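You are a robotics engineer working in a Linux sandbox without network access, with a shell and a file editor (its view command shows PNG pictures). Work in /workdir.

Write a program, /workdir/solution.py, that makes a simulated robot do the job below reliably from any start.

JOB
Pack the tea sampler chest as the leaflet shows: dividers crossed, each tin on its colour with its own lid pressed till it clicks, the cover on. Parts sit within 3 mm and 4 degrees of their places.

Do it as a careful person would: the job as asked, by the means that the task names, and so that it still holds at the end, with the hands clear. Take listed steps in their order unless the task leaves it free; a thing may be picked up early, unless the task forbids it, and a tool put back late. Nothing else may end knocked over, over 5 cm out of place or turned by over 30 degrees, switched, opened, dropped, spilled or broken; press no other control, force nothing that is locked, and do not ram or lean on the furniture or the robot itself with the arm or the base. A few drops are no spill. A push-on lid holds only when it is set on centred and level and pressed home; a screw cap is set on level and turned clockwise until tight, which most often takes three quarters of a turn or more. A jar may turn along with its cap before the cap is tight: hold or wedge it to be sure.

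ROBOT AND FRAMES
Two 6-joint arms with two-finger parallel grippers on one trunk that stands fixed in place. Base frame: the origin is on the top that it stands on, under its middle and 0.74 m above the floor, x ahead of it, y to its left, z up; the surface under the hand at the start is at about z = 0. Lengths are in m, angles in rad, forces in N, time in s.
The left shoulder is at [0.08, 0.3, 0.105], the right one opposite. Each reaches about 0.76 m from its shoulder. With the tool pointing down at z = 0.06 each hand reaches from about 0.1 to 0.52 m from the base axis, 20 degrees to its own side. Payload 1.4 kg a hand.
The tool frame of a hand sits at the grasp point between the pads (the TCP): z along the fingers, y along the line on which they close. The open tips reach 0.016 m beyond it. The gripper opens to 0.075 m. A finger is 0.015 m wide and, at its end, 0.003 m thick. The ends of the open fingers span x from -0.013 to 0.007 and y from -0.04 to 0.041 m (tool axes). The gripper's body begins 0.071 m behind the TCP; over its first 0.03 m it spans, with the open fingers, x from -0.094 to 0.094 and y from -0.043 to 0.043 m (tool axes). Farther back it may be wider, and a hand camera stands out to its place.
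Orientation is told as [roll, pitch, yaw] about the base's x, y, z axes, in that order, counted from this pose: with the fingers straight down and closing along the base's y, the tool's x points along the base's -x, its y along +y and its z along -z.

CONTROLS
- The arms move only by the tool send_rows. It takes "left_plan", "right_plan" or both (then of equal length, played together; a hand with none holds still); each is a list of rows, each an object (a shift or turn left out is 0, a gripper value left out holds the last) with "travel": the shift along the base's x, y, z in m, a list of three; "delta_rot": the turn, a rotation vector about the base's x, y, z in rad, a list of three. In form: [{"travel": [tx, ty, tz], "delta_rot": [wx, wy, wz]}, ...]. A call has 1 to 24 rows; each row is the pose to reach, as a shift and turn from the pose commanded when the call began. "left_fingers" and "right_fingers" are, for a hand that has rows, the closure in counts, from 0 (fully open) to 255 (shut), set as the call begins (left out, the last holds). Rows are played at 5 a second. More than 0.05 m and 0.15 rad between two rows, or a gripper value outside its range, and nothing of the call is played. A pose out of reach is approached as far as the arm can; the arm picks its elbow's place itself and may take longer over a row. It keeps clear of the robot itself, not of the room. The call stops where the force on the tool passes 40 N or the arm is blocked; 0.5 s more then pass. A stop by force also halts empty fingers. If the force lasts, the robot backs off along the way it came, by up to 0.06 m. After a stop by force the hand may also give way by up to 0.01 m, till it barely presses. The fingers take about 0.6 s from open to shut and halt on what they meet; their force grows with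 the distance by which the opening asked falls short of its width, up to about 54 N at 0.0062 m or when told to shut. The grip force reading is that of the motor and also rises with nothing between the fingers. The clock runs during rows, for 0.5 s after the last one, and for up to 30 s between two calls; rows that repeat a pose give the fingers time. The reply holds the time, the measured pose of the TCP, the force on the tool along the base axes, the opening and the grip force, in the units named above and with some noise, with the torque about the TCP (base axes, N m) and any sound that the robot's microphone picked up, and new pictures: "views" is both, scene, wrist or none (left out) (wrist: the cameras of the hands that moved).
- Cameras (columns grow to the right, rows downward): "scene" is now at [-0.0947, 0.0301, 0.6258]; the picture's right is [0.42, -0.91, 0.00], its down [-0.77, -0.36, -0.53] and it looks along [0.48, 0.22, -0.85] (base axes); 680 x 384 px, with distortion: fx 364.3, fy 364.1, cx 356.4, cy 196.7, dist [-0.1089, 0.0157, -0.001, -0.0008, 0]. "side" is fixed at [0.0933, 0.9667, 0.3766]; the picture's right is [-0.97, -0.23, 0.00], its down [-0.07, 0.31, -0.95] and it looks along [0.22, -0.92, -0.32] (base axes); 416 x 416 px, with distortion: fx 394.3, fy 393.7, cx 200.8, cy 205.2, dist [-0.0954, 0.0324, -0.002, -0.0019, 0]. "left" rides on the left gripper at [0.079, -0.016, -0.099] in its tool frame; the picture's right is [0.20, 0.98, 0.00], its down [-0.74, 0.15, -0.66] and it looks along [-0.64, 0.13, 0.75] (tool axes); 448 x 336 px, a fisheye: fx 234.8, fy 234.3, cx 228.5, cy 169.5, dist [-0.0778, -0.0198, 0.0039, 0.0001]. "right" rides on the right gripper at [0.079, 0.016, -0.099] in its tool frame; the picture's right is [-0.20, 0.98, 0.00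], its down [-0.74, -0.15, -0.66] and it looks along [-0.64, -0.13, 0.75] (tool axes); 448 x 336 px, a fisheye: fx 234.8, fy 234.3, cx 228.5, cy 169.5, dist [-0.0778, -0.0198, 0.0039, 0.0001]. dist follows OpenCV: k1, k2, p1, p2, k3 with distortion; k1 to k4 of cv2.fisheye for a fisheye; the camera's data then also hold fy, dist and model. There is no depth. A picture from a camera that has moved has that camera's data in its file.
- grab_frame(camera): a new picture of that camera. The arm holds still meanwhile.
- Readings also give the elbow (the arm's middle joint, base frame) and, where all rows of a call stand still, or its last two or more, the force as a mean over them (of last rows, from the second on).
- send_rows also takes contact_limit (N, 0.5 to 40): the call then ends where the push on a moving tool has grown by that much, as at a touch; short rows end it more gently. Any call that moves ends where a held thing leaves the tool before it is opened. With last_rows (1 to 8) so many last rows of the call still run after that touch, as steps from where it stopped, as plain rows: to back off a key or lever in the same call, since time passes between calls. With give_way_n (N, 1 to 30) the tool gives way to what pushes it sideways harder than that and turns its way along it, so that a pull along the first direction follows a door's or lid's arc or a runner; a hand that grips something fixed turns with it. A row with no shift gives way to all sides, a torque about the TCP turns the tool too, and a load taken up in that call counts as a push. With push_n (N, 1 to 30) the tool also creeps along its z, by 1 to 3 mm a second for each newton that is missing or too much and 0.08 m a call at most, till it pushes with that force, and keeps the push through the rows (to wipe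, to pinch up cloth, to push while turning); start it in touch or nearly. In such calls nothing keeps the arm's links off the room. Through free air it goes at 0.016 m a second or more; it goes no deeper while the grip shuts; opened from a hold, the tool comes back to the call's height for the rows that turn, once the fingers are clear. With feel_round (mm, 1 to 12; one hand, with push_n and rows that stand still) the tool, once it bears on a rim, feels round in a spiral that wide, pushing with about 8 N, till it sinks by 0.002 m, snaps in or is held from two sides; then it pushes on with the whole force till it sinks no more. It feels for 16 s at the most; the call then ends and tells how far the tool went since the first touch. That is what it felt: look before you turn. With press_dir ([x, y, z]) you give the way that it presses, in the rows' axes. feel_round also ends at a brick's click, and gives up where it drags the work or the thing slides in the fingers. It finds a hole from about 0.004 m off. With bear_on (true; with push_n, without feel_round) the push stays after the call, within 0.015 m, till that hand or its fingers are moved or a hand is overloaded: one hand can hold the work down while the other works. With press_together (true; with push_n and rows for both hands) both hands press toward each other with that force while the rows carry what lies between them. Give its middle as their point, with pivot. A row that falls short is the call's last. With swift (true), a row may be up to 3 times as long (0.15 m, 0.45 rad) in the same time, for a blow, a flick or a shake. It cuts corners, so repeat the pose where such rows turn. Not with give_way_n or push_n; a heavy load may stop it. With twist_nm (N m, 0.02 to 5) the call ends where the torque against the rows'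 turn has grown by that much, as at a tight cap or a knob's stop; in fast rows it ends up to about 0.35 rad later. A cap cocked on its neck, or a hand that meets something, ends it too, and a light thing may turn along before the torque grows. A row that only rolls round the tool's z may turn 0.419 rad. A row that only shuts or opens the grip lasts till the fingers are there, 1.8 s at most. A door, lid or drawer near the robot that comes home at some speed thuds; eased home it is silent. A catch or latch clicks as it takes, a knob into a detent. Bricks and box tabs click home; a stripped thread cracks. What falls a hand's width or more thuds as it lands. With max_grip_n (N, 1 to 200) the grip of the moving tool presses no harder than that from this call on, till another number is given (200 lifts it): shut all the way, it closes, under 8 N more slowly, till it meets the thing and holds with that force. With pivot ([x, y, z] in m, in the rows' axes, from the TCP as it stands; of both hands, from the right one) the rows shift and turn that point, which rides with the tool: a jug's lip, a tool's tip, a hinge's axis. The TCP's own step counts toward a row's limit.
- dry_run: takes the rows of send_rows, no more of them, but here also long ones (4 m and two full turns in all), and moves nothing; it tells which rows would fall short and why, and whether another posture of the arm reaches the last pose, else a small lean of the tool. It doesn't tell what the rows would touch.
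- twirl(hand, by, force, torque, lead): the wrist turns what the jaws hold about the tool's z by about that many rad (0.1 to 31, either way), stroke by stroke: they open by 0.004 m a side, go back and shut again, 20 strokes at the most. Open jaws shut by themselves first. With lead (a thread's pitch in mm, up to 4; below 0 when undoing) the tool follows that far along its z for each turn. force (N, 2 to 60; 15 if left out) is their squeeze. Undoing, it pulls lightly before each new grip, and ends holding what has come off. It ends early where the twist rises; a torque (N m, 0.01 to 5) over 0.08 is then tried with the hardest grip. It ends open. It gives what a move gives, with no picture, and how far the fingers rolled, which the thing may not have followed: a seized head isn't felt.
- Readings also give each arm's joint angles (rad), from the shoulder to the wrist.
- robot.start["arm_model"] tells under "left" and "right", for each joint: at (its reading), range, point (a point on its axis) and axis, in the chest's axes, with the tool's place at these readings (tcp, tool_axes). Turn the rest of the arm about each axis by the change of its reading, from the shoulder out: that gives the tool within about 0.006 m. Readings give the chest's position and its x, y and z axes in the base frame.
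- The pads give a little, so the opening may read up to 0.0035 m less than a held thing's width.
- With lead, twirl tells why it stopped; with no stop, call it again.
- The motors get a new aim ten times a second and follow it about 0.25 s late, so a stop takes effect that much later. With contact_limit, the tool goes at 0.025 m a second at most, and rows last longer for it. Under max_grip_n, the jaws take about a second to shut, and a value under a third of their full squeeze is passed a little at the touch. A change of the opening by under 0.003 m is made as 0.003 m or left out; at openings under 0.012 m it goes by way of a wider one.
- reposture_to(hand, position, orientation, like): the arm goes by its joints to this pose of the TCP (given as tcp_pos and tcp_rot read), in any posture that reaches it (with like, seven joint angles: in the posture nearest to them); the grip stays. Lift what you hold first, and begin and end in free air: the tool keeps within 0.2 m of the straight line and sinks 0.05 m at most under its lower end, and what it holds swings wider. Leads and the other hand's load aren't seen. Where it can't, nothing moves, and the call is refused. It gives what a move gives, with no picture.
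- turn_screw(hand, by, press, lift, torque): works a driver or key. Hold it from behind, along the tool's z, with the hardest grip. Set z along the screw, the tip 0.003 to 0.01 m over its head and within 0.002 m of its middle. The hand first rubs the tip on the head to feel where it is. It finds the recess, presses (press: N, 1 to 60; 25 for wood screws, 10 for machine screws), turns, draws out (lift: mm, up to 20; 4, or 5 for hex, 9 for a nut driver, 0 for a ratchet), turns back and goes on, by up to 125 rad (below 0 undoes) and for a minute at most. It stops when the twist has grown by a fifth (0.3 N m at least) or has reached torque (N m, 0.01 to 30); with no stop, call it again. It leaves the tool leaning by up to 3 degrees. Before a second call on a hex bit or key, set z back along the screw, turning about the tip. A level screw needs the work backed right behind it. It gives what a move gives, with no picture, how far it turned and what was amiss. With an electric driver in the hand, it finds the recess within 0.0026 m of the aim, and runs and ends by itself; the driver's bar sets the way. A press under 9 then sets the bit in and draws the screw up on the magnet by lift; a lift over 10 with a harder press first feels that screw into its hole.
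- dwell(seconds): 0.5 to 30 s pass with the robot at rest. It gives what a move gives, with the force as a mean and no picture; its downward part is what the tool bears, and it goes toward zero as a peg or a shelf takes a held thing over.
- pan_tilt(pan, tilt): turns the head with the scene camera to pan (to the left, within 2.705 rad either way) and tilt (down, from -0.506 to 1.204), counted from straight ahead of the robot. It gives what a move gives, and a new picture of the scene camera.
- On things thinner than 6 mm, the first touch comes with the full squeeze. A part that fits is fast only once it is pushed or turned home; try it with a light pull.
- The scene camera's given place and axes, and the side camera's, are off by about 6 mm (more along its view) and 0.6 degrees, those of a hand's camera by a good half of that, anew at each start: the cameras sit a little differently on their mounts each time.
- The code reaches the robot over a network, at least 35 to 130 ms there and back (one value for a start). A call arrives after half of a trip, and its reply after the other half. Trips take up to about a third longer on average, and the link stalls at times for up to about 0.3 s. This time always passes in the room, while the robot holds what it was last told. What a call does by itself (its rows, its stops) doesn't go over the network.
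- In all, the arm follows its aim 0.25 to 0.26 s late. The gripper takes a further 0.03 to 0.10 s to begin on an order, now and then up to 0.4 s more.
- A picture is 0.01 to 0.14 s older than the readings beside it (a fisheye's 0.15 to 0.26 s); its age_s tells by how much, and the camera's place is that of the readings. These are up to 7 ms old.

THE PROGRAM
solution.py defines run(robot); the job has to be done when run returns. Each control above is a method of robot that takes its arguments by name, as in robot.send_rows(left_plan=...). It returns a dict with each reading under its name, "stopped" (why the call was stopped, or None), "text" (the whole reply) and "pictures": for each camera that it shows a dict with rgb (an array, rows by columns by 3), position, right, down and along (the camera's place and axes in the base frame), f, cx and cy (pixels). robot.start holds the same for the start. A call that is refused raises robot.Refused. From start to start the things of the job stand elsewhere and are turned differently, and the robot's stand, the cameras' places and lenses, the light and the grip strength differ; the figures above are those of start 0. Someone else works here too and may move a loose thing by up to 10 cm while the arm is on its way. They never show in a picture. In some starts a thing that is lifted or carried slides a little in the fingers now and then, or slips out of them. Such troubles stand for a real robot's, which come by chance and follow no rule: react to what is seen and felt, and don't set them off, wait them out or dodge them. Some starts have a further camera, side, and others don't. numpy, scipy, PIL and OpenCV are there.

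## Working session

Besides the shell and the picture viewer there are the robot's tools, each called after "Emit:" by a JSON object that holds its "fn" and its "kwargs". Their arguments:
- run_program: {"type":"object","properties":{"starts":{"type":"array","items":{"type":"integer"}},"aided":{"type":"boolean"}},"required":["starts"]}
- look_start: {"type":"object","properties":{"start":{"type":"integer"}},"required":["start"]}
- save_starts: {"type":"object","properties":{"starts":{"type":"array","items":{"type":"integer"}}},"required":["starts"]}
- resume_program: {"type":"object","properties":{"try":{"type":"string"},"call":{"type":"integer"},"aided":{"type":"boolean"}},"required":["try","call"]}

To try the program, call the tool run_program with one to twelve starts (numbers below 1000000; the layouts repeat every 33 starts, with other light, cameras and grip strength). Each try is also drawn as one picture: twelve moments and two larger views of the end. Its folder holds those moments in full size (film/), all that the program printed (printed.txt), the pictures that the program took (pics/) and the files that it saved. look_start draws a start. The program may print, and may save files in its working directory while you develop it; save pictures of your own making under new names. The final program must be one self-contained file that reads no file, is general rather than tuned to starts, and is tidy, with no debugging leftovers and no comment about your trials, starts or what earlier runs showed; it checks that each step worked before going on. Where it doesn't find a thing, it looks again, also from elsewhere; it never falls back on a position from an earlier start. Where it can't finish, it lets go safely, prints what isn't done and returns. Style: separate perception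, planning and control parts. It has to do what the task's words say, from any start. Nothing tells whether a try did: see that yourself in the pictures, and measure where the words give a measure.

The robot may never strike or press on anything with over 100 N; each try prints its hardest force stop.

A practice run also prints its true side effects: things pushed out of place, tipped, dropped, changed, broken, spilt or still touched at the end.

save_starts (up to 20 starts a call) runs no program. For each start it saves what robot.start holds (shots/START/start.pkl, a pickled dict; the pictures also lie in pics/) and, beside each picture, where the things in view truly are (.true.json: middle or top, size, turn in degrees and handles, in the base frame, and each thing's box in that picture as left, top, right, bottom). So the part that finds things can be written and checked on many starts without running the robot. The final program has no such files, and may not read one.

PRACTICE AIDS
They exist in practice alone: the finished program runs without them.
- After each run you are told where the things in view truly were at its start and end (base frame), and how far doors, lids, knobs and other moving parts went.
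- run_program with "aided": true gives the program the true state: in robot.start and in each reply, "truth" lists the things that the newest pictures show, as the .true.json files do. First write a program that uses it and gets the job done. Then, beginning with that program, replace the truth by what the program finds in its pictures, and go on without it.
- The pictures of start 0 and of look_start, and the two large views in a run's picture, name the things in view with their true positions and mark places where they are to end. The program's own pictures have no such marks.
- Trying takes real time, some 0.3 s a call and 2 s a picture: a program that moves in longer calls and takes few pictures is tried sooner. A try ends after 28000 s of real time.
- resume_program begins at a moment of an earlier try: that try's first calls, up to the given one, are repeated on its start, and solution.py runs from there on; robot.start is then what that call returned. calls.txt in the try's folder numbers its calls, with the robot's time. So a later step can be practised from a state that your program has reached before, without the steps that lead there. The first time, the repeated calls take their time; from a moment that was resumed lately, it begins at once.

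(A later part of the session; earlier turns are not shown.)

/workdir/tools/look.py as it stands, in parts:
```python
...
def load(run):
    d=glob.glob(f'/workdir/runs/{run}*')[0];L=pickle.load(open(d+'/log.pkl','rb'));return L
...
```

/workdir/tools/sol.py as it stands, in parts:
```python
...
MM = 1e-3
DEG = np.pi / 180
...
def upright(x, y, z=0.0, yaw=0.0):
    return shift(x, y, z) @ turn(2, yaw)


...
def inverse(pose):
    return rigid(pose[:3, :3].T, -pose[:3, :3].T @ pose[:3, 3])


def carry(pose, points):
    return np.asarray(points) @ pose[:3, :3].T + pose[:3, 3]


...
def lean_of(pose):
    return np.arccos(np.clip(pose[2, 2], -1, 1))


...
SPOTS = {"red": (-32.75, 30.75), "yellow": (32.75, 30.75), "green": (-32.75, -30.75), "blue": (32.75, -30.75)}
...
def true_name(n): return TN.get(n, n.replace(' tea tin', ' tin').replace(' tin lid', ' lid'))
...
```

```bash
cd /workdir; cat src/c_vision.py; cat tools/devlog.py tools/look.py tools/ed.py tools/build.py
```

```text
# ======================================================================================
# Perception: pictures, colours and the fitting of models to edges
# ======================================================================================

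# Log colours against the table top: red over green, blue over green, brightness; then how
# widely the hue and the brightness stray.
MATERIALS = {
    "table": (0.0, 0.0, -0.1, 0.05, 0.35), "hidden": (0.0, 0.0, -1.0, 0.3, 1.0),
    "finger": (0.02, 0.02, -0.95, 0.06, 0.4), "paper": (0.04, -0.04, 0.25, 0.06, 0.3),
    "red": (0.95, -0.11, -0.7, 0.07, 0.4), "yellow": (0.26, -1.18, -0.4, 0.07, 0.4),
    "green": (-0.52, -0.46, -0.7, 0.08, 0.4), "blue": (-0.44, 0.47, -0.6, 0.08, 0.4),
    "red label": (0.7, -0.09, -0.68, 0.08, 0.55), "yellow label": (0.24, -0.92, -0.55, 0.08, 0.55),
    "green label": (-0.38, -0.34, -0.75, 0.09, 0.55), "blue label": (-0.3, 0.37, -0.65, 0.09, 0.55),
    "wood": (0.41, -0.31, -0.85, 0.06, 0.5), "floor": (0.43, -0.36, -0.85, 0.06, 0.45),
    "block": (0.28, -0.36, -0.6, 0.06, 0.4), "pale": (0.2, -0.37, -0.3, 0.06, 0.4),
    "dark": (0.28, -0.2, -1.25, 0.08, 0.4), "brass": (0.29, -1.05, -0.8, 0.1, 0.6),
    "glass": (0.0, 0.01, -0.4, 0.08, 0.35), "steel": (0.03, -0.04, -0.2, 0.1, 0.5),
    "tea": (0.12, -0.04, -0.98, 0.07, 0.35), "print": (0.26, -0.23, -0.65, 0.07, 0.6),
}
MATERIAL_INDEX = {name: index for index, name in enumerate(MATERIALS)}
MATERIAL_TABLE = np.array(list(MATERIALS.values()), np.float32)
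TABLE, HIDDEN = MATERIAL_INDEX["table"], MATERIAL_INDEX["hidden"]


def likeness(tones, material):
    """How well log colours suit a material (an index, or one per colour), from 0 to 1."""
    u, v, light, hue_spread, light_spread = np.moveaxis(MATERIAL_TABLE[material], -1, 0)
    strength = np.hypot(u, v)
    cos, sin = np.cos(np.arctan2(v, u)), np.sin(np.arctan2(v, u))
    along = np.arcsinh((tones[..., 0] * cos + tones[..., 1] * sin) / 0.12) - np.arcsinh(strength / 0.12)
    along = along * np.hypot(0.12, strength) / (hue_spread + 0.27 * strength)
    across = (tones[..., 1] * cos - tones[..., 0] * sin) / (hue_spread + 0.04 * strength)
    misfit = along ** 2 + across ** 2 + ((tones[..., 2] - light) / light_spread) ** 2
    return (1 + misfit / 8) ** -4


class Picture:
    """One camera picture with its lens, its stated pose and its white balance."""

    def __init__(self, shot):
        self.rgb = np.asarray(shot["rgb"], np.float32)
        self.focal = np.array([shot["f"], shot.get("fy", shot["f"])])
        self.centre = np.array([shot["cx"], shot["cy"]])
        self.dist = np.r_[shot.get("dist", []), np.zeros(5)][:5]
        self.fisheye = shot.get("model") == "fisheye"
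        axes = np.array([shot["right"], shot["down"], shot["along"]], float).T
        self.pose = rigid(Rotation.from_matrix(axes).as_matrix(), shot["position"])
        logs = np.log(self.rgb[::3, ::3].reshape(-1, 3) + 6)
        logs = logs[logs.mean(1) > np.percentile(logs.mean(1), 35)]
        casts = logs - logs.mean(1, keepdims=True)
        cast = np.zeros(3)
        for width in (0.15, 0.08, 0.05):
            grey = np.abs(casts - cast).max(1) < width
            cast = np.median(casts[grey], 0) if grey.any() else cast
        self.white = (cast + np.percentile(logs[grey].mean(1) if grey.any() else logs, 35)).astype(np.float32)

    def tones(self, rgb):
        logs = np.log(np.maximum(rgb, 0) + 6) - self.white
        return np.stack([logs[..., 0] - logs[..., 1], logs[..., 2] - logs[..., 1], logs.mean(-1)], -1)

    def project(self, points):
        """Pixels of points that are given in the camera's frame."""
        k = self.dist
        if self.fisheye:
            radius = norm(points[..., :2]) + 1e-12
            angle = np.minimum(np.arctan2(radius, points[..., 2]), 1.6)
            square = angle ** 2
            scale = angle * (1 + square * (k[0] + square * (k[1] + square * (k[2] + square * k[3])))) / radius
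            return points[..., :2] * scale[..., None] * self.focal + self.centre
        flat = points[..., :2] / np.maximum(points[..., 2:], 1e-3)
        x, y, square = flat[..., 0], flat[..., 1], np.minimum((flat ** 2).sum(-1), 2.5)
        skew = np.stack([2 * k[2] * x * y + k[3] * (square + 2 * x * x),
                         2 * k[3] * x * y + k[2] * (square + 2 * y * y)], -1) * (square < 2.5)[..., None]
        scale = 1 + square * (k[0] + square * (k[1] + square * k[4]))
        return (flat * scale[..., None] + skew) * self.focal + self.centre

    def shows(self, pixels, border=3):
        height, width = self.rgb.shape[:2]
        inside = ((pixels > border) & (pixels < [width - 1 - border, height - 1 - border])).all(-1)
        if self.fisheye:
            inside &= norm(pixels - self.centre) < 0.95 * self.focal[0] - border
        return inside

    def sample(self, pixels, image=None):
        pixels = pixels.astype(np.float32)
        return cv2.remap(self.rgb if image is None else image, pixels[..., 0], pixels[..., 1],
                         cv2.INTER_LINEAR, borderMode=cv2.BORDER_REPLICATE)


def cast_rays(bodies, camera, rays):
    """For rays in the camera's frame: the distance, material, body, solid and upward part of
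    the normal of the first thing that each meets."""
    count = len(rays)
    depth, material = np.full(count, np.inf), np.full(count, TABLE)
    owner, part, facing_up = np.full(count, -1), np.full(count, -1), np.ones(count)
    for index, body in enumerate(bodies):
        world = body.world()
        view = inverse(world) @ camera
        eye, local = view[:3, 3], rays @ view[:3, :3].T
        offset = body.middle - eye
        near = np.flatnonzero(offset @ offset - np.maximum(local @ offset, 0) ** 2 < body.size ** 2)
        for number, solid in enumerate(body.solids if len(near) else ()):
            reach, normals = solid.hit(eye, local[near])
            first = reach < depth[near]
            chosen, normals = near[first], normals[first]
            depth[chosen], owner[chosen], part[chosen] = reach[first], index, number
            material[chosen] = np.where(normals[:, 2] > 0.9, MATERIAL_INDEX[solid.top], MATERIAL_INDEX[solid.material])
            facing_up[chosen] = normals @ world[2, :3]
    return depth, material, owner, part, facing_up


class Outline:
    """The edges of some bodies that a camera should see, with the materials on both their sides."""

    SIDE_STEP = 1.6

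    def __init__(self, picture, camera, bodies, wanted):
        self.picture, self.camera, self.bodies = picture, camera, bodies
        rows = []
        for body in wanted:
            view = inverse(camera.world()) @ body.world()
            for number, solid in enumerate(body.solids):
                points, tangents = solid.edges(inverse(view)[:3, 3])
                rows.append(np.c_[carry(view, points), tangents @ view[:3, :3].T,
                                  np.tile([bodies.index(body), number], (len(points), 1))])
        rows = np.vstack(rows)
        across = np.cross(unit(rows[:, :3]), rows[:, 3:6])
        keep = picture.shows(picture.project(rows[:, :3]), 4) & (rows[:, 2] > 0.01) & (norm(across) > 0.25)
        points, across, owner, part = rows[keep, :3], unit(across[keep]), *rows[keep, 6:].T.astype(int)
        rays, distance = unit(points), norm(points)
        step = across * self.SIDE_STEP / picture.focal[0]
        cast = cast_rays(bodies, camera.world(), unit(np.vstack([rays - step, rays + step, rays])))
        depth, material, met, met_part, facing_up = (np.reshape(values, (3, -1)) for values in cast)
        own = (met[:2] == owner) & (met_part[:2] == part)
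        covered = (depth[:2] < distance - 4 * MM) & (met[:2] != owner)
        contrast = norm((MATERIAL_TABLE[material[0], :3] - MATERIAL_TABLE[material[1], :3]) * [1, 1, 0.5])
        brighter = np.where(contrast < 0.15, np.round(facing_up[1] - facing_up[0]), 0)
        crease = (brighter != 0) & own.all(0) & (material[0] == MATERIAL_INDEX["wood"])
        keep = ((depth[2] > distance - 1.2 * MM) & own.any(0) & ~covered.any(0)
                & (material[:2] != HIDDEN).all(0) & ((contrast >= 0.15) | crease))
        self.points, self.owner = points[keep], owner[keep]
        self.material, self.brighter = material[:2, keep], brighter[keep]
        self.plainness = np.clip(contrast[keep] / 0.55, 0.5, 1) ** 2
        self.pixels = picture.project(self.points)
        slopes = np.stack([picture.project(self.points + 1e-5 * axis) - self.pixels for axis in np.eye(3)], -1) / 1e-5
        along = unit(np.einsum("nij,nj->ni", slopes, np.cross(across[keep], rays[keep])))
        self.normals = np.c_[along[:, 1], -along[:, 0]]
        self.normals *= np.sign(np.einsum("ni,nij,nj->n", self.normals, slopes, across[keep]))[:, None]
        self.pull = np.einsum("ni,nij->nj", self.normals, slopes)

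    def jacobian(self, coordinates):
        """How many pixels each edge point moves along its normal for each (node, axis)."""
        twists, eye = {}, inverse(self.camera.world())
        for node in {node for node, _ in coordinates}:
            moves = np.array([body.rides_on(node) for body in self.bodies])[self.owner] * 1.0 - self.camera.rides_on(node)
            twists[node] = np.zeros((len(self.points), 6))
            if moves.any():
                frame = eye @ node.world()
                lever = np.cross(self.points - frame[:3, 3], self.pull)
                twists[node] = moves[:, None] * np.c_[self.pull @ frame[:3, :3], lever @ frame[:3, :3]]
        return np.stack([twists[node][:, axis] for node, axis in coordinates], 1)

    def search(self, reach):
        """Offsets along the normals, and how much each looks like the expected edge."""
        offsets = np.arange(-reach - 3, reach + 3.01, 0.5)
        line = self.pixels[:, None] + self.normals[:, None] * offsets[:, None]
        along = np.c_[-self.normals[:, 1], self.normals[:, 0]][:, None]
        profile = np.mean([self.picture.sample(line + k * along) for k in (-1, 0, 1)], axis=0)
        slope = norm(gaussian_filter1d(profile, 1.2, axis=1, order=1))
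        smooth = self.picture.tones(uniform_filter1d(profile, 3, axis=1))
        sides = smooth[:, 2:-10], smooth[:, 10:-2]
        own = [likeness(sides[k], self.material[k][:, None]) for k in (0, 1)]
        swapped = [likeness(sides[k], self.material[1 - k][:, None]) for k in (0, 1)]
        for k in (0, 1):
            unknown = (self.material[k] == TABLE)[:, None]
            own[k] = np.where(unknown, np.maximum(own[k], 0.3 * (1 - swapped[k] / (own[1 - k] + 1e-6))), own[k])
        fit = np.sqrt(own[0] * own[1])
        told = own[0] * own[1] / (own[0] * own[1] + own[0] * swapped[1] + swapped[0] * own[1] + 1e-9)
        shading = np.clip((sides[1][..., 2] - sides[0][..., 2]) * self.brighter[:, None] / 0.3, 0, 1)
        change = norm(sides[1] - sides[0])
        match = np.sqrt(fit) * np.where(self.brighter[:, None] != 0, 0.7 * shading, np.clip(2.5 * told - 0.7, 0, 1))
        left, middle, right = slope[:, 5:-7], slope[:, 6:-6], slope[:, 7:-5]
        peak = (middle >= left) & (middle > right) & self.picture.shows(line[:, 6:-6])
        fine = 0.25 * (right - left) / np.maximum(2 * middle - left - right, 1e-6)
        score = peak * match * np.clip(change / 0.25, 0, 1) * middle / maximum_filter1d(middle, 7, axis=1).clip(1e-6)
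        return offsets[6:-6] + peak * fine, score


def loose(x=0.0, y=0.0, z=0.0, roll=0.0, pitch=0.0, yaw=0.0):
    """Standard deviations along a node's own axes, given in millimetres and degrees."""
    return np.r_[np.array([x, y, z]) * MM, np.array([roll, pitch, yaw]) * DEG]


class Belief:
    """One joint Gaussian over the errors of all poses that are not exactly known."""

    def __init__(self):
        self.coordinates = []
        self.covariance = np.zeros((0, 0))

    def reset(self, node, spread=np.zeros(6)):
        """Forgets what was known of the node's pose and gives it a new uncertainty."""
        keep = [index for index, (owner, _) in enumerate(self.coordinates) if owner is not node]
        axes = np.flatnonzero(spread)
        self.coordinates = [self.coordinates[index] for index in keep] + [(node, axis) for axis in axes]
        self.covariance = block_diag(self.covariance[np.ix_(keep, keep)], np.diag(spread[axes] ** 2))

    def blur(self, node, spread):
        growth = [spread[axis] ** 2 * (owner is node) for owner, axis in self.coordinates]
        self.covariance = self.covariance + np.diag(growth)

    def poses(self):
        return {node: node.pose for node, _ in self.coordinates}

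    def move(self, origins, errors):
        twists = {node: np.zeros(6) for node in origins}
        for (node, axis), error in zip(self.coordinates, errors):
            twists[node][axis] = error
        for node, twist in twists.items():
            node.pose = origins[node] @ from_twist(twist)


@dataclass
class Fit:
    """How many edge points of a body were expected in a picture, and how many were found;
    faint edges count for less."""
    expected: float = 0.0
    found: float = 0.0
    accepted: bool = False

    @property
    def share(self):
        return self.found / max(self.expected, 1)


def best_guess(slopes, score):
    """A coarse search, over the likely errors, for the best match of all edge points."""
    generator = np.random.default_rng(0)
    chosen = generator.permutation(len(score))[:350]
    axes = np.linalg.svd(slopes[chosen], full_matrices=False)[2][:6]
    slopes, score = slopes[chosen] @ axes.T, score[chosen]
    size, middle = len(axes), score.shape[1] // 2
    mean, spread = np.zeros(size), 1.3 * np.eye(size)
    for blur in (7, 5, 4, 3, 2.5, 2):
        soft = gaussian_filter1d(maximum_filter1d(score, 3, axis=1), blur, axis=1, mode="constant") * blur
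        soft = np.pad(np.minimum(soft, 1.2), ((0, 0), (1, 1)))
        steps = mean + generator.standard_normal((700, size)) @ spread.T
        steps[0], steps[1] = 0, mean
        index = np.clip(np.rint(2 * steps @ slopes.T).astype(int) + middle + 1, 0, soft.shape[1] - 1)
        merit = soft[np.arange(len(soft)), index].mean(1) - 0.004 * (steps ** 2).sum(1)
        elite = steps[np.argsort(-merit)[:40]]
        mean = elite[:15].mean(0)
        spread = np.linalg.cholesky(np.atleast_2d(np.cov(elite.T)) + 1e-5 * np.eye(size))
    return mean @ axes


def fit_edges(picture, camera, bodies, wanted, belief, least_share=0.6):
    """Corrects the belief so that the edges of the wanted bodies lie on the picture's; if too
    few of them are found there, everything stays as it was."""
    origins, root = belief.poses(), np.linalg.cholesky(belief.covariance)
    state, fit = np.zeros(len(root)), Fit()
    for stage in range(3):
        outline = Outline(picture, camera, bodies, wanted)
        count = len(outline.points)
        if count < 20:
            belief.move(origins, 0 * state)
            return Fit()
        slopes = outline.jacobian(belief.coordinates) @ root
        reach = (int(np.clip(3.5 * norm(slopes).mean() + 2, 4, 30)), 4, 3)[stage]
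        offsets, score = outline.search(reach)
        step = best_guess(slopes, score) if reach > 4 else 0 * state
        rows = np.arange(count)
        for width in (2.5, 2.0, 1.5, 1.2, 1.0) if stage < 2 else (1.5, 1.0, 0.8, 0.7, 0.7):
            misses = offsets - (slopes @ step)[:, None]
            merit = score / (1 + (misses / width) ** 2) ** 2
            best = merit.argmax(1)
            weight, miss = merit[rows, best] * min(1.5, 200 / count), misses[rows, best]
            information = slopes.T @ (slopes * weight[:, None]) + np.eye(len(state))
            step = step + np.linalg.solve(information, slopes.T @ (weight * miss) - state - step)
        state = state + step
        belief.move(origins, root @ state)
    matched = (score[rows, best] > 0.15) & (np.abs(miss) < 1.0)
    fit.expected, fit.found = outline.plainness.sum(), outline.plainness[matched].sum()
    fit.accepted = fit.share >= least_share and norm(state) < 6
    fit.debug, fit.strain = (outline, matched, miss, weight), norm(state)  # DEV
    if fit.accepted:
        belief.covariance = root @ np.linalg.solve(information, root.T)
    else:
        belief.move(origins, 0 * state)
    return fit


class TableMap:
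    """A picture laid flat on the table top, in which things are sought by their colours."""

    CELL, CORNER, SHAPE = 3 * MM, np.array([-0.15, -0.81]), (480, 540)

    def __init__(self, picture, camera):
        self.camera = camera.world()
        self.rays = self._rays(np.indices(self.SHAPE).transpose(1, 2, 0))
        pixels = picture.project(self.rays)
        self.seen = picture.shows(pixels) & (self.rays[..., 2] > 0.1)
        self.tones = picture.tones(picture.sample(pixels))
        self.layers = {}

    def _rays(self, cells):
        spots = cells * self.CELL + self.CORNER
        return unit(carry(inverse(self.camera), np.concatenate([spots, 0 * spots[..., :1]], -1)))

    def _layer(self, material, width=1):
        if (material, width) not in self.layers:
            layer = (likeness(self.tones, material) * self.seen).astype(np.float32)
            self.layers[material, width] = cv2.blur(layer, (width, width))
        return self.layers[material, width]

    def _seeds(self, thing, known, count):
        """Cells where much of the thing's main colour lies that no known body accounts for."""
        evidence = self._layer(MATERIAL_INDEX[thing.solids[0].material])
        cells = evidence > 0.2
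        cells[cells] = cast_rays(known, self.camera, self.rays[cells])[2] < 0
        width = int(1.2 * thing.size / self.CELL)
        evidence = cv2.blur(evidence * cells, (width, width))
        seeds = []
        while len(seeds) < count and evidence.max() > 0.012:
            seeds.append(np.array(np.unravel_index(evidence.argmax(), self.SHAPE)))
            cv2.circle(evidence, seeds[-1][::-1].tolist(), int(0.9 * width), 0, -1)
        return seeds

    def _match(self, thing, parts, seed):
        """The score and pose of the best match of the thing's colours near a seed."""
        generator = np.random.default_rng(0)
        stride = max(1, int(thing.size / 16 / self.CELL))
        eye, shrink = self.camera[:3, 3], 1 - thing.middle[2] / self.camera[2, 3]
        centre = eye[:2] + (seed * self.CELL + self.CORNER - eye[:2]) * shrink
        half = int((thing.size + norm(centre - eye[:2]) / eye[2] * thing.middle[2]) / shrink / self.CELL / stride) + 2
        cells = seed + (np.indices((2 * half + 1,) * 2).reshape(2, -1).T - half) * stride
        rays, slides = self._rays(cells), (np.indices((25, 25)).reshape(2, -1).T - 12) * stride
        best = 0.0, None
        for yaw in np.arange(0, thing.kind.period + 1e-3, 10 * DEG):
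            thing.pose = upright(*centre, 0, yaw)
            depth, material = cast_rays(parts, self.camera, rays)[:2]
            shown = (material != TABLE) & (material != HIDDEN)
            if shown.sum() <= 4 * (material == HIDDEN).sum():
                continue
            near = cv2.dilate(shown.reshape(2 * half + 1, -1).astype(np.uint8), np.ones((5, 5), np.uint8)).ravel() > 0
            gain = np.where(shown, eye[2] / -(rays @ self.camera[2, :3] * depth), 1 / shrink)
            score, total = 0, 0
            for index in np.unique(material[shown]):
                unlike = near & (likeness(MATERIAL_TABLE[:, :3], index) < 0.3)[material]
                weight = (material == index).sum() ** 0.4
                total += weight
                for sign, mask in ((1, material == index), (-1, unlike)):
                    chosen = generator.permutation(np.flatnonzero(mask))[:70]
                    if len(chosen):
                        spots = (cells[chosen] + slides[:, None] * gain[chosen, None]).astype(np.float32)
                        values = cv2.remap(self._layer(index, stride), spots[..., 1], spots[..., 0], cv2.INTER_NEAREST)
                        score = score + sign * weight * values.mean(1)
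            if score.max() / total > best[0]:
                best = score.max() / total, upright(*(centre + slides[score.argmax()] * self.CELL), 0, yaw)
        return best

    def candidates(self, thing, parts, known):
        """Likely poses of a thing, with the parts that ride on it, the best first."""
        pose = thing.pose
        matches = [self._match(thing, parts, seed) for seed in self._seeds(thing, known, 3 if thing.kind.period else 6)]
        thing.pose = pose
        return sorted((match for match in matches if match[0] > 0.1), key=lambda match: -match[0])


import pickle, time, traceback
np.set_printoptions(precision=1, suppress=True, linewidth=170)
LOG = {'looks': [], 'calls': [], 'lines': []}
def say(*a):
    s = ' '.join(str(x) for x in a); LOG['lines'].append('[%d/%d] ' % (len(LOG['calls']), len(LOG['looks'])) + s)
def nodes_of(W):
    N = dict(W.things); N['hc'] = W.head_camera; N['head'] = W.head_camera.parent
    for h, l in W.limbs.items():
        for i in range(6): N[f'{h}z{i}'] = l.zeros[i]; N[f'{h}l{i}'] = l.links[i]
        N[h + 'tool'] = l.tool; N[h + 'seat'] = l.camera.parent; N[h + 'f0'], N[h + 'f1'] = l.fingers
    return N
def snapshot(W):
    N = nodes_of(W); name = {id(v): k for k, v in N.items()}
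    return dict(nodes={k: (v.pose.copy(), name.get(id(v.parent)), {a: b for a, b in vars(v).items() if isinstance(b, (bool, int))}) for k, v in N.items()},
                co=[(name[id(n)], int(a)) for n, a in W.belief.coordinates], cov=W.belief.covariance.copy(),
                limbs={h: (l.read, l.slack, l.width, l.command) for h, l in W.limbs.items()})
def restore(W, S):
    N = nodes_of(W)
    for k, (p, par, flags) in S['nodes'].items():
        N[k].pose = p; N[k].parent = N[par] if par else None; vars(N[k]).update(flags)
    W.belief.coordinates = [(N[n], a) for n, a in S['co']]; W.belief.covariance = S['cov']
    for h, l in W.limbs.items(): l.read, l.slack, l.width, l.command = (S["limbs"][h] + (S["limbs"][h][0],))[:4]
    return W
class Recorder:
    def __init__(s, robot): s.robot = robot; s.start = robot.start; s.Refused = robot.Refused; LOG['start'] = robot.start
    def __getattr__(s, name):
        def call(**kw):
            r = getattr(s.robot, name)(**kw); LOG['calls'].append((name, kw, r))
            extra = [l for l in r['text'].split('\n') if l and not l.startswith(('left_', 'right_', 'chest ', 'head pan', 't:', 'truth')) and 'joints allow' not in l]
            if extra and name != 'dry_run': say('      TEXT', ' | '.join(extra)[:400])
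            return r
        return call
def short(n): return ''.join(w[0] for w in n.split()) if ' ' in n else n[:3]
TN = {'sampler chest': 'chest', 'chest cover': 'cover', 'divider block': 'block'}
def true_name(n): return TN.get(n, n.replace(' tea tin', ' tin').replace(' tin lid', ' lid'))
def compare(W, name):
    r = LOG['calls'][-1][2] if LOG['calls'] else LOG['start']
    T = {true_name(t['name']): t for t in r.get('truth', [])} if isinstance(r.get('truth'), list) else {true_name(t['name']): t for t in (r.get('truth') or {}).get('things', [])}
    if not T or name == 'scene' and len(r['pictures']) > 1: return
    LOG.setdefault('T', {}).update(T)
    def err(n):
        t = W.things[n]; mid = {DIVIDER: .0165, TIN: .029, LID: .0075, COVER: .0345, CHEST: .021, BLOCK: .01}[t.kind]
        return (carry(t.world(), [0, 0, mid]) - LOG['T'][n]['centre']) / MM
    if 'chest' not in LOG['T'] or not W.things['chest'].known: return
    out = []
    for n in T:
        t = W.things.get(n)
        if t is None or not t.known or t.kind is LEAFLET: continue
        e = err(n) - err('chest') * (n != 'chest')
        if t.parent in [l.tool for l in W.limbs.values()] or norm(e) > 9 or T[n].get('tilt', 0) > 2:
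            out.append('%s %s yaw %.0f tilt %.0f/%s' % (short(n), e, wrap(yaw_of(t.world()) - T[n]['yaw'] * DEG, t.kind.period) / DEG if t.kind.period else 0, lean_of(t.world()) / DEG, T[n].get('tilt')))
    if out: say('      truth', ' | '.join(out))
def hook():
    plain = World.observe
    def observe(W, name, shot, *a, **k):
        before = snapshot(W); v = plain(W, name, shot, *a, **k)
        LOG['looks'].append((name, shot, before, len(LOG['calls']), snapshot(W)))
        say('      look', name, ' '.join('%s%s%d/%d' % (short(t.name), '=' if f.accepted else '!', f.found, f.expected) for t, f in v.fits.items() if f.expected))
        compare(W, name)
        return v
    World.observe = observe
    return plain
_run = run
def run(robot):
    plain = hook(); t0 = time.process_time()
    try: _run(Recorder(robot))
    except Exception: say(traceback.format_exc()); print(traceback.format_exc()[-600:])
    World.observe = plain
    open('notes.txt', 'w').write('\n'.join(LOG['lines']) + '\n'); pickle.dump(LOG, open('log.pkl', 'wb'))
    print('calls', len(LOG['calls']), 'looks', len(LOG['looks']), 'cpu %.0f' % (time.process_time() - t0), 't', LOG['calls'][-1][2].get('t'))
import sys; sys.path[:0]=['/workdir/tools','/workdir/tmp']
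from dv import *
def load(run):
    d=glob.glob(f'/workdir/runs/{run}*')[0];L=pickle.load(open(d+'/log.pkl','rb'));return L
def redo(L,k):
    name,shot,before,call,after=L['looks'][k-1];W=restore(World(L['start']),before);return W,W.observe(name,shot)
if __name__=='__main__':
    L=load(sys.argv[1]);ims=[];S=float(os.environ.get('S',1.5));box=eval(os.environ.get('BOX','None'))
    for k in map(int,sys.argv[2:]):
        W,v=redo(L,k);ims.append(draw(v.picture,[] if os.environ.get('RAW') else list(v.fits.values()),S,box if v.picture.fisheye else eval(os.environ.get('SBOX','(140,0,588,336)'))))
        print(k,' '.join('%s%s%d/%d'%(short(t.name),'=' if f.accepted else '!',f.found,f.expected) for t,f in v.fits.items() if f.expected))
    mont(ims,'/workdir/tmp/m.png',int(os.environ.get('C',3)),labels=sys.argv[2:])
def sub(f,a,b):
    f='/workdir/src/'+{'a':'a_geometry','b':'b_models','c':'c_vision','d':'d_world','e':'e_planning','f':'f_control','g':'g_task'}[f]+'.py'
    s=open(f).read(); assert s.count(a)==1,(f,a,s.count(a)); open(f,'w').write(s.replace(a,b))
def cut(f,a,b,new):
    f='/workdir/src/'+{'a':'a_geometry','b':'b_models','c':'c_vision','d':'d_world','e':'e_planning','f':'f_control','g':'g_task'}[f]+'.py'
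    s=open(f).read(); assert s.count(a)==1,(f,a,s.count(a)); i=s.index(a); j=s.index(b,i+len(a)) if b else len(s); open(f,'w').write(s[:i]+new+s[j:])
import glob,sys,re
def source(dev=True):
    s=''.join(open(f).read() for f in sorted(glob.glob('/workdir/src/[a-y]_*.py')))
    if not dev: s=''.join(l for l in s.splitlines(True) if '# DEV' not in l)
    return s.rstrip()+'\n'+('\n\n'+open('/workdir/tools/devlog.py').read() if dev else '')
if __name__=='__main__':
    mode=sys.argv[1] if len(sys.argv)>1 else 'dev'
    if mode=='final': open('/workdir/solution.py','w').write(source(False))
    else: open('/workdir/solution.py','w').write(source()+''.join('\n\n'+open(f).read() for f in sys.argv[1:]))
```

```bash
cd /workdir; for s in 3 5 6; do echo "=== $s"; grep -n 'blue lid' runs/019_start$s/notes.txt | head -3; awk '/blue lid (left|right)/{f=1} f' runs/019_start$s/notes.txt | grep -v ' home \|lower' | head -40 | cut -c1-200; done
```

```text
=== 3
500:[421/150] blue lid right 20 0.8 seat
[421/150] blue lid right 20 0.8 seat
[424/151]       look scene lea=138/144 che=276/295 cov=673/826 blo=147/167 bt=69/91 gl=65/73 yl=64/75 rl=67/71 bl=80/82
[424/152]       look right bl=83/91
[424/152]       truth che [ 9.8 10.1 -0. ] yaw 2 tilt 0/0 | bl [ 9.6 -1.5 -0.5] yaw 0 tilt 0/0
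[427/153]       look right bl=82/90
[427/153]       truth che [ 9.9 10.  -0. ] yaw 2 tilt 0/0 | bl [ 9.8 -1.6 -0.5] yaw 0 tilt 0/0
[429/154]       look right bl=85/92
[429/154]       truth che [ 9.9 10.  -0. ] yaw 2 tilt 0/0 | bl [ 9.9 -1.5 -0.5] yaw 0 tilt 0/0
[430/154]   grip miss [ 0.8 -0.1 -0.   0.   0.   0. ]
[433/155]       look right bl=77/86
[433/155]       truth che [ 9.9 10.  -0. ] yaw 2 tilt 0/0 | bl [ 9.8 -1.2  0.3] yaw 0 tilt 0/0
[436/156]       look scene lea=94/100 che=252/269 cov=681/826 blo=149/167 bt!34/64 bl=39/43 gl=61/74 rl=30/32
[436/157]       look right che=224/293 cov=404/509 blo=81/102 bl=69/87 bt=57/71 gl=29/47 yl!19/35 rl=43/46
[436/157]       truth che [ 9.7  9.9 -0. ] yaw 2 tilt 0/0 | cov [-9.1  1.4 -0.5] yaw 2 tilt 0/0 | bl [ 0.6 -2.2  0.3] yaw 0 tilt 1/0
[438/158]       look right che=230/299 cov=366/489 blo=79/93 bt=41/63 bl=60/87 gl=35/50 yl=25/40 rl=49/52
[438/158]       truth che [ 9.5  9.8 -0. ] yaw 2 tilt 0/0 | cov [-9.   1.8 -0.5] yaw 2 tilt 0/0 | bl [ 0.2 -1.8  0.4] yaw 0 tilt 0/0
[440/159]       look right che=232/301 cov=337/469 blo=75/86 bt=41/52 bl=73/86 gl=36/54 yl=27/41 rl=53/55
[440/159]       truth che [ 9.7  9.8 -0. ] yaw 2 tilt 0/0 | cov [-9.1  1.9 -0.5] yaw 2 tilt 0/0 | bl [ 0.7 -2.1  0.3] yaw 0 tilt 0/0
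[440/159]   aim [-0.5 -0.1 12. ] [-0.9 -0.3 11.8 -0.3  0.1  0.3]
[447/160]       look right che=233/300 cov=364/476 blo=76/85 bt=40/53 bl=74/87 gl=36/53 yl=30/42 rl=53/56
[447/160]       truth che [ 9.6  9.8 -0. ] yaw 2 tilt 0/0 | cov [-9.   2.  -0.5] yaw 2 tilt 0/0 | bl [-0.2 -1.5 -0.1] yaw 0 tilt 0/0
[447/160]   aim [ 0.1  0.3 13.5] [ 0.3  0.4 13.4 -0.1 -0.2  0.3]
[449/160]   down [-0.5 -0.   0.3 -0.  -0.4  0.3]
[453/161]       look right che=234/295 cov=356/460 blo=82/102 bl=72/85 gl=46/71 yl=43/61 rl=45/60
[453/161]       truth che [ 9.5  9.7 -0. ] yaw 2 tilt 0/0 | cov [-8.9  2.1 -0.5] yaw 2 tilt 0/0
[453/161]   left [ 0.   0.   0.6 -0.   0.1  0. ] False
[453/161] green tin right 0 10.9 seat
[456/162]       look scene lea=92/100 che=221/258 cov=662/826 blo=146/166 gl!24/42 bl=66/75 yl=35/40
[456/163]       look right che=108/121 cov=294/350 blo=81/91 yl=25/34 bl!44/76 rl=49/77 gl!44/76
[456/163]       truth che [10.3 10.1 -0. ] yaw 2 tilt 0/0
[459/164]       look right che=71/81 cov=193/244 yl!14/34 bl!38/74 blo=51/67 rl=55/74 gl=46/73
[459/164]       truth che [10.8 10.  -0. ] yaw 2 tilt 0/0 | cov [-8.9  2.1 -0.5] yaw 2 tilt 0/0
[461/165]       look right che=47/52 cov=159/208 yl=20/34 bl!42/79 rl=51/74 blo=36/48 gl!41/75
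[461/165]       truth che [10.6  9.8 -0. ] yaw 2 tilt 0/0
[461/165]   grip miss [ 0.7  0.   0.1  0.3 -0.1  0.3]
[464/166]       look right che=126/132 cov=248/293 gl=54/76 blo=67/87 yl!17/35 bl!41/78 rl=54/75
[464/166]       truth che [10.6 10.  -0. ] yaw 2 tilt 0/0 | gt [-1.6 -1.9 -1.5] yaw 0 tilt 1/1
[464/166] SETBACK green tin it cannot be brought to its seat
[464/166] green tin right 20 7.2 seat
[467/167]       look scene lea=77/79 che=257/309 cov=662/826 blo=146/166 gl!0/31 bl=66/75 rl=15/19 yl=64/72
=== 5
338:[300/105] blue lid right 0 3.0 seat
[300/105] blue lid right 0 3.0 seat
[304/106]       look scene lea=143/144 che=279/303 cov=638/717 blo=152/173 bt=77/94 gl=62/71 rl=63/70 yl=55/71 bl=51/52
[304/107]       look right bl=85/93
[304/107]       truth che [ -2.7 -12.7  -0. ] yaw -3 tilt 0/0 | cov [12.3 -5.3 -0.5] yaw -3 tilt 0/0 | bl [-22.2   6.4  -0.5] yaw 0 tilt 0/0 | blo [8.9 4.3 0. ] yaw -3 tilt 0/0
[307/108]       look right bl=79/91
[307/108]       truth che [ -2.7 -12.7  -0. ] yaw -3 tilt 0/0 | cov [12.3 -5.3 -0.5] yaw -3 tilt 0/0 | bl [-22.1   6.2  -0.5] yaw 0 tilt 0/0 | blo [8.8 4.3 0. ] yaw -3 tilt 0/0
[309/109]       look right bl=85/90
[309/109]       truth che [ -2.8 -12.8  -0. ] yaw -3 tilt 0/0 | cov [12.3 -5.3 -0.5] yaw -3 tilt 0/0 | bl [-22.2   6.   -0.5] yaw 0 tilt 0/0 | blo [8.8 4.3 0. ] yaw -3 tilt 0/0
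[309/109]   grip miss [ 0.5 -1.   0.2 -0.5 -0.  -0.1]
[312/110]       look right bl=66/84
[312/110]       truth che [ -2.8 -12.8  -0. ] yaw -3 tilt 0/0 | cov [12.3 -5.3 -0.5] yaw -3 tilt 0/0 | bl [-20.1   5.2  -0.4] yaw 0 tilt 0/0 | blo [8.8 4.3 0. ] yaw -3 tilt 0/0
[315/111]       look scene lea=104/105 che=238/255 cov=642/717 blo=151/173 bt=56/64 bl=64/72 gl=43/55 rl=32/32
[315/112]       look right che=144/189 cov=139/190 blo=16/18 bl=68/84 bt!51/94 gl=56/76 rl=55/72 yl=23/34
[315/112]       truth che [ -3.4 -12.8  -0. ] yaw -3 tilt 0/0 | cov [12.6 -5.4 -0.5] yaw -3 tilt 0/0 | bl [-1.4  0.5 -0.7] yaw 0 tilt 1/1 | blo [9.6 3.5 0. ] yaw -3 tilt 0/0
[317/113]       look right che=140/200 cov=137/178 blo=20/23 bt!40/68 gl=48/77 bl=62/84 rl=49/71 yl=25/34
[317/113]       truth che [ -3.5 -12.6  -0. ] yaw -3 tilt 0/0 | cov [12.8 -5.4 -0.5] yaw -3 tilt 0/0 | bl [-2.1  0.8 -0.5] yaw 0 tilt 0/1 | blo [9.6 3.  0. ] yaw -3 tilt 0/0
[320/114]       look right che=150/198 cov=126/182 blo=18/23 bt=41/69 gl=47/76 bl=69/84 rl=49/71 yl=24/31
[320/114]       truth che [ -3.9 -12.4  -0. ] yaw -3 tilt 0/0 | cov [13.  -6.1 -0.5] yaw -3 tilt 0/0 | bl [-2.   0.6 -1. ] yaw 0 tilt 0/1 | blo [10.1  2.6  0. ] yaw -3 tilt 0/0
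[320/114]   aim [ 0.5  0.4 12.3] [ 0.9  0.5 12.5  0.3 -0.   0. ]
[323/115]       look right che=155/195 cov=125/180 blo=19/23 bt=41/70 gl=50/76 bl=63/87 rl=51/71 yl=27/33
[323/115]       truth che [ -3.8 -12.1  -0. ] yaw -4 tilt 0/0 | cov [12.5 -6.6 -0.5] yaw -3 tilt 0/0 | bl [-2.2  0.2 -1. ] yaw 0 tilt 0/1 | blo [10.   2.1  0. ] yaw -3 tilt 0/0
[323/115]   aim [-0.3 -0.6 13.5] [-0.3 -1.  13.5  0.1  0.3  0. ]
[327/116]       look right che=151/196 cov=141/180 blo=21/23 gl=51/76 bt!36/69 bl=68/87 rl=50/71 yl=22/31
[327/116]       truth che [ -3.6 -12.2  -0. ] yaw -4 tilt 0/0 | cov [12.6 -6.3 -0.5] yaw -3 tilt 0/0 | bl [-1.7  0.   0.2] yaw 0 tilt 0/1 | blo [9.6 2.2 0. ] yaw -3 tilt 0/0
[327/116]   aim [ 0.5 -0.1 12.8] [ 0.1 -0.2 12.7  0.3  0.2  0. ]
[329/116]   down [ 0.1 -0.3 -1.   0.4  0.1  0. ]
[333/117]       look right che=177/216 cov=165/206 blo=23/26 gl=56/77 bl=48/74 rl=50/71 yl=33/42
[333/117]       truth che [ -3.5 -12.3  -0. ] yaw -4 tilt 0/0 | cov [12.6 -6.1 -0.5] yaw -3 tilt 0/0 | blo [9.5 2.4 0. ] yaw -3 tilt 0/0
[333/117]   left [ 0.   0.   0.4  0.  -0.   0. ] False
[333/117] red tin left 0 10.9 seat
[340/118]       look scene lea=75/75 che=270/297 cov=590/651 blo=152/173 gl=62/70 bl=62/71 rl=61/67 yl=53/70
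[340/119]       look left che=124/141 cov=478/599 blo=164/201 bl!13/34 yl!44/74 gl!43/78 rl!45/75
[340/119]       truth che [ -2.5 -12.7  -0. ] yaw -4 tilt 0/0 | cov [12.4 -6.1 -0.5] yaw -3 tilt 0/0 | blo [9.1 3.6 0. ] yaw -3 tilt 0/0
[343/120]       look left che=72/81 cov=272/346 blo=167/194 yl=39/62 bl=18/27 gl=47/75 rl!40/75
[343/120]       truth che [ -2.6 -13.1  -0. ] yaw -3 tilt 0/0 | cov [12.8 -5.7 -0.5] yaw -3 tilt 0/0 | blo [9.3 4.1 0. ] yaw -3 tilt 0/0
[345/121]       look left che=46/49 cov=136/153 yl=47/64 bl=18/29 blo=143/182 rl!38/74 gl=51/74
[345/121]       truth che [ -2.6 -13.5  -0. ] yaw -4 tilt 0/0 | cov [12.7 -5.1 -0.5] yaw -3 tilt 0/0 | blo [9.1 4.8 0. ] yaw -3 tilt 0/0
[347/121]   grip miss [-0.3  0.4  0.2 -0.1  0.1 -0.1]
[350/122]       look left che=126/134 cov=319/435 rl=44/73 blo=174/206 bl!9/31 yl=49/70 gl!35/77
[350/122]       truth che [ -2.7 -13.2  -0. ] yaw -3 tilt 0/0 | rt [ 1.6 -2.1 -0.7] yaw 0 tilt 1/0 | cov [12.9 -5.5 -0.5] yaw -3 tilt 0/0 | blo [9.3 4.4 0. ] yaw -3 tilt 0/0
=== 6
360:[349/125] blue lid right 20 1.1 seat
[349/125] blue lid right 20 1.1 seat
[352/126]       look scene lea=53/56 che=279/336 cov=573/634 blo=156/172 bt=63/81 gl=47/70 yl=50/71 rl=45/71 bl=89/91
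[352/127]       look right che=126/161 cov=361/523 blo=43/56 bl=86/92 yl!6/22 rl=16/27
[352/127]       truth che [-10.    2.5  -0. ] yaw -0 tilt 0/0
[355/128]       look right che=94/142 cov=184/271 bl=82/92 blo!9/23
[355/128]       truth che [-10.1   2.4  -0. ] yaw -0 tilt 0/0
[357/129]       look right che=65/99 cov=123/164 bl=81/93
[357/129]       truth che [-10.3   2.2  -0. ] yaw -0 tilt 0/0
[357/129]   grip miss [ 0.1  0.7 -2.  -0.   0.1 -0. ]
[360/130]       look right che=133/169 cov=399/581 bl=77/90 blo=46/62 yl!7/28 rl=20/30
[360/130]       truth che [-10.2   2.4  -0. ] yaw -0 tilt 0/0 | bl [-0.  -0.3  0.1] yaw 0 tilt 0/0
[363/131]       look scene lea=35/37 che=178/214 cov=158/192 blo=152/172 bt!12/27 gl=22/25
[363/132]       look right che=223/292 cov=286/437 bl=71/90 bt=53/69 blo=78/91 gl=30/48 yl=26/36 rl=46/50
[363/132]       truth che [-9.8  2.3 -0. ] yaw -0 tilt 0/0 | bl [-0.8  0.6  0.2] yaw 0 tilt 0/0
[365/133]       look right che=228/292 cov=246/378 bt=38/62 bl=70/89 blo=64/86 gl=36/52 yl=32/40 rl=51/58
[365/133]       truth che [-10.    2.3  -0. ] yaw -0 tilt 0/0 | bl [-0.2  0.5 -0.2] yaw 0 tilt 0/0
[369/134]       look right che=231/292 cov=236/393 bt=37/54 bl=76/89 blo=66/84 gl=35/52 yl=31/42 rl=52/60
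[369/134]       truth che [-10.1   2.3  -0. ] yaw -0 tilt 0/0 | bl [-0.5  0.3  0.2] yaw 0 tilt 0/0
[369/134]   aim [ 0.4  0.5 13.4] [ 0.5  0.5 13.7  0.4  0.1 -0. ]
[371/134]   down [0.4 0.2 0.1 0.2 0.2 0. ]
[375/135]       look right che=229/290 cov=300/499 blo=66/86 bl=54/82 gl=43/68 yl=42/58 rl=47/71
[375/135]       truth che [-10.    2.5  -0. ] yaw -0 tilt 0/0
[375/135]   left [ 0.   0.   0.6 -0.1 -0.   0. ] False
[375/135] green tin left 10 17.0 seat
[382/136]       look scene lea=54/62 che=224/306 cov=58/67 blo=54/67 bl=48/69 gl!12/57 yl!34/69 rl!10/24
[382/137]       look left che=171/221 rl=45/73 gl=46/73 yl=47/67 bl=49/64
[382/137]       truth che [-9.7  2.4 -0. ] yaw -0 tilt 0/0
[385/138]       look left che=177/208 rl=54/75 gl!43/79 yl=34/40 bl=37/49
[385/138]       truth che [-9.4  2.4 -0. ] yaw -0 tilt 0/0
[387/139]       look left che=151/187 rl!44/83 gl!40/85 yl=33/36 bl=35/39
[387/139]       truth che [-9.3  2.4 -0. ] yaw -0 tilt 0/0
[390/139]   grip miss [ 0.6  0.6 -0.  -0.   0.1  0.5]
[393/140]       look left che=189/236 gl!35/71 rl=46/73 yl=58/71
[393/140]       truth che [-9.3  2.4 -0. ] yaw -0 tilt 0/0 | gt [ 0.4  2.3 -0.1] yaw 0 tilt 1/1
[393/140] SETBACK green tin it cannot be brought to its seat
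[393/140] red tin left 0 10.9 seat
[393/140] SETBACK red tin the left arm has no free way
[393/140] red tin left 0 10.9 seat
[393/140] SETBACK red tin the left arm has no free way
[393/140] red tin left 0 10.9 seat
```

```bash
cd /workdir; cat > tmp/d1.py <<'EOF'
import sys; sys.path[:0]=['/workdir/tools']
from look import *
L=load(sys.argv[1]); col=sys.argv[2]; a=int(sys.argv[3]); b=int(sys.argv[4])
T={}
def tr(r):
    t=r.get('truth',[]); t=t if isinstance(t,list) else t.get('things',[])
    return {true_name(x['name']):x for x in t}
T.update(tr(L['start'])); ci=0
for k,(name,shot,before,call,after) in enumerate(L['looks'],1):
    while ci<call: T.update(tr(L['calls'][ci][2])); ci+=1
    if not a<=k<=b: continue
    p,par,fl=after['nodes'][col+' tin']; lp,lpar,lfl=after['nodes'][col+' lid']
    if par!='chest': continue
    c=T['chest']; C=upright(*c['centre'][:2],0,c['yaw']*DEG)
    t=carry(inverse(C),T[col+' tin']['centre'])[:2]/MM-SPOTS[col]
    idx=[i for i,(n,ax) in enumerate(after['co']) if n==col+' tin']
    print(k,name[:2],'est',p[:2,3]/MM-SPOTS[col],'true',t,'sd',np.sqrt(np.diag(after['cov'])[idx])/MM,fl['lost'],lpar,lp[:3,3]/MM if lpar==col+' tin' else '', '%.1f'%(lean_of(lp)/DEG))
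EOF
python3 tmp/d1.py 019_start3 green 100 162 | awk 'NR%2==0 || NR>50'
```

```text
101 ri est [ 0.47 -0.02] true [0.04 0.75] sd [0.21 0.22] False None  0.0
103 ri est [0.41 0.07] true [0.04 0.75] sd [0.2  0.21] False None  0.0
105 ri est [0.42 0.17] true [0.04 0.75] sd [0.22 0.19] False None  0.0
107 ri est [0.4  0.15] true [0.04 0.75] sd [0.47 0.46] False None  0.0
109 sc est [0.39 0.15] true [0.04 0.75] sd [0.64 0.63] False None  0.0
111 ri est [0.29 0.12] true [0.04 0.75] sd [0.45 0.47] False None  0.0
113 ri est [0.22 0.09] true [0.04 0.75] sd [0.44 0.34] False None  0.0
115 ri est [0.39 0.25] true [0.04 0.75] sd [0.32 0.28] False None  0.0
117 ri est [0.37 0.22] true [0.04 0.75] sd [0.52 0.5 ] False None  0.0
119 sc est [ 0.37 -0.03] true [0.04 0.75] sd [0.37 0.36] False None  0.0
121 ri est [ 0.32 -0.02] true [0.04 0.75] sd [0.56 0.55] False None  0.0
123 ri est [ 0.31 -0.02] true [0.04 0.75] sd [0.7 0.7] False None  0.0
125 ri est [0.26 0.13] true [0.04 0.75] sd [0.21 0.22] False None  0.0
127 sc est [0.33 0.14] true [0.04 0.75] sd [0.3 0.3] False None  0.0
129 ri est [0.35 0.18] true [0.04 0.75] sd [0.52 0.52] False None  0.0
131 ri est [0.35 0.18] true [0.04 0.75] sd [0.67 0.67] False righttool  168.5
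133 ri est [0.33 0.17] true [0.04 0.75] sd [0.23 0.21] False righttool  168.3
135 ri est [0.21 0.43] true [0.04 0.75] sd [0.2 0.2] False righttool  168.0
137 sc est [0.49 0.53] true [0.04 0.75] sd [0.47 0.32] False green tin [-0.   -0.   48.39] 0.1
139 ri est [0.85 0.09] true [0.04 0.75] sd [0.32 0.34] False green tin [ 0.    0.   48.46] 0.2
141 ri est [1.04 0.05] true [0.04 0.75] sd [0.29 0.32] False green tin [-0.    0.   48.46] 0.2
143 ri est [1.28 0.02] true [0.04 0.75] sd [0.29 0.31] False green tin [-0.   -0.   48.41] 0.3
145 ri est [ 1.19 -0.02] true [0.04 0.75] sd [0.28 0.31] False green tin [ 0.    0.   48.46] 0.2
147 ri est [1.22 0.  ] true [0.04 0.75] sd [0.29 0.32] False green tin [ 0.    0.   48.49] 0.2
149 ri est [1.15 0.25] true [0.04 0.75] sd [0.27 0.22] False green tin [ 0.    0.   48.53] 0.2
150 ri est [ 1.37 -0.51] true [0.04 0.75] sd [0.34 0.24] False green tin [ 0.    0.   48.54] 0.2
151 sc est [ 1.03 -0.48] true [0.04 0.75] sd [0.39 0.32] False green tin [ 0.    0.   48.52] 0.2
152 ri est [ 1.03 -0.48] true [0.04 0.75] sd [0.49 0.44] False green tin [ 0.    0.   48.52] 0.2
153 ri est [ 1.03 -0.48] true [0.04 0.75] sd [0.57 0.53] False green tin [ 0.    0.   48.52] 0.2
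154 ri est [ 1.03 -0.48] true [0.04 0.75] sd [0.65 0.61] False green tin [ 0.    0.   48.52] 0.2
155 ri est [ 1.03 -0.48] true [0.04 0.75] sd [0.71 0.68] False green tin [ 0.    0.   48.52] 0.2
156 sc est [ 0.51 -0.56] true [0.04 0.75] sd [0.55 0.48] False green tin [ 0.    0.   48.51] 0.2
157 ri est [ 2.89 -1.11] true [0.04 0.75] sd [0.57 0.42] False green tin [ 0.    0.   48.51] 0.2
158 ri est [ 2.99 -1.22] true [0.04 0.75] sd [0.49 0.38] False green tin [ 0.   0.  48.5] 0.2
159 ri est [ 2.89 -1.2 ] true [0.04 0.75] sd [0.47 0.35] False green tin [ 0.    0.   48.49] 0.2
160 ri est [ 2.8  -1.26] true [0.04 0.75] sd [0.46 0.35] False green tin [ 0.    0.   48.49] 0.2
161 ri est [ 2.89 -1.28] true [0.04 0.75] sd [0.42 0.32] False green tin [-0.    0.   48.49] 0.2
162 sc est [ 2.9  -1.27] true [0.04 0.75] sd [0.51 0.44] False green tin [-0.    0.   48.49] 0.2
```

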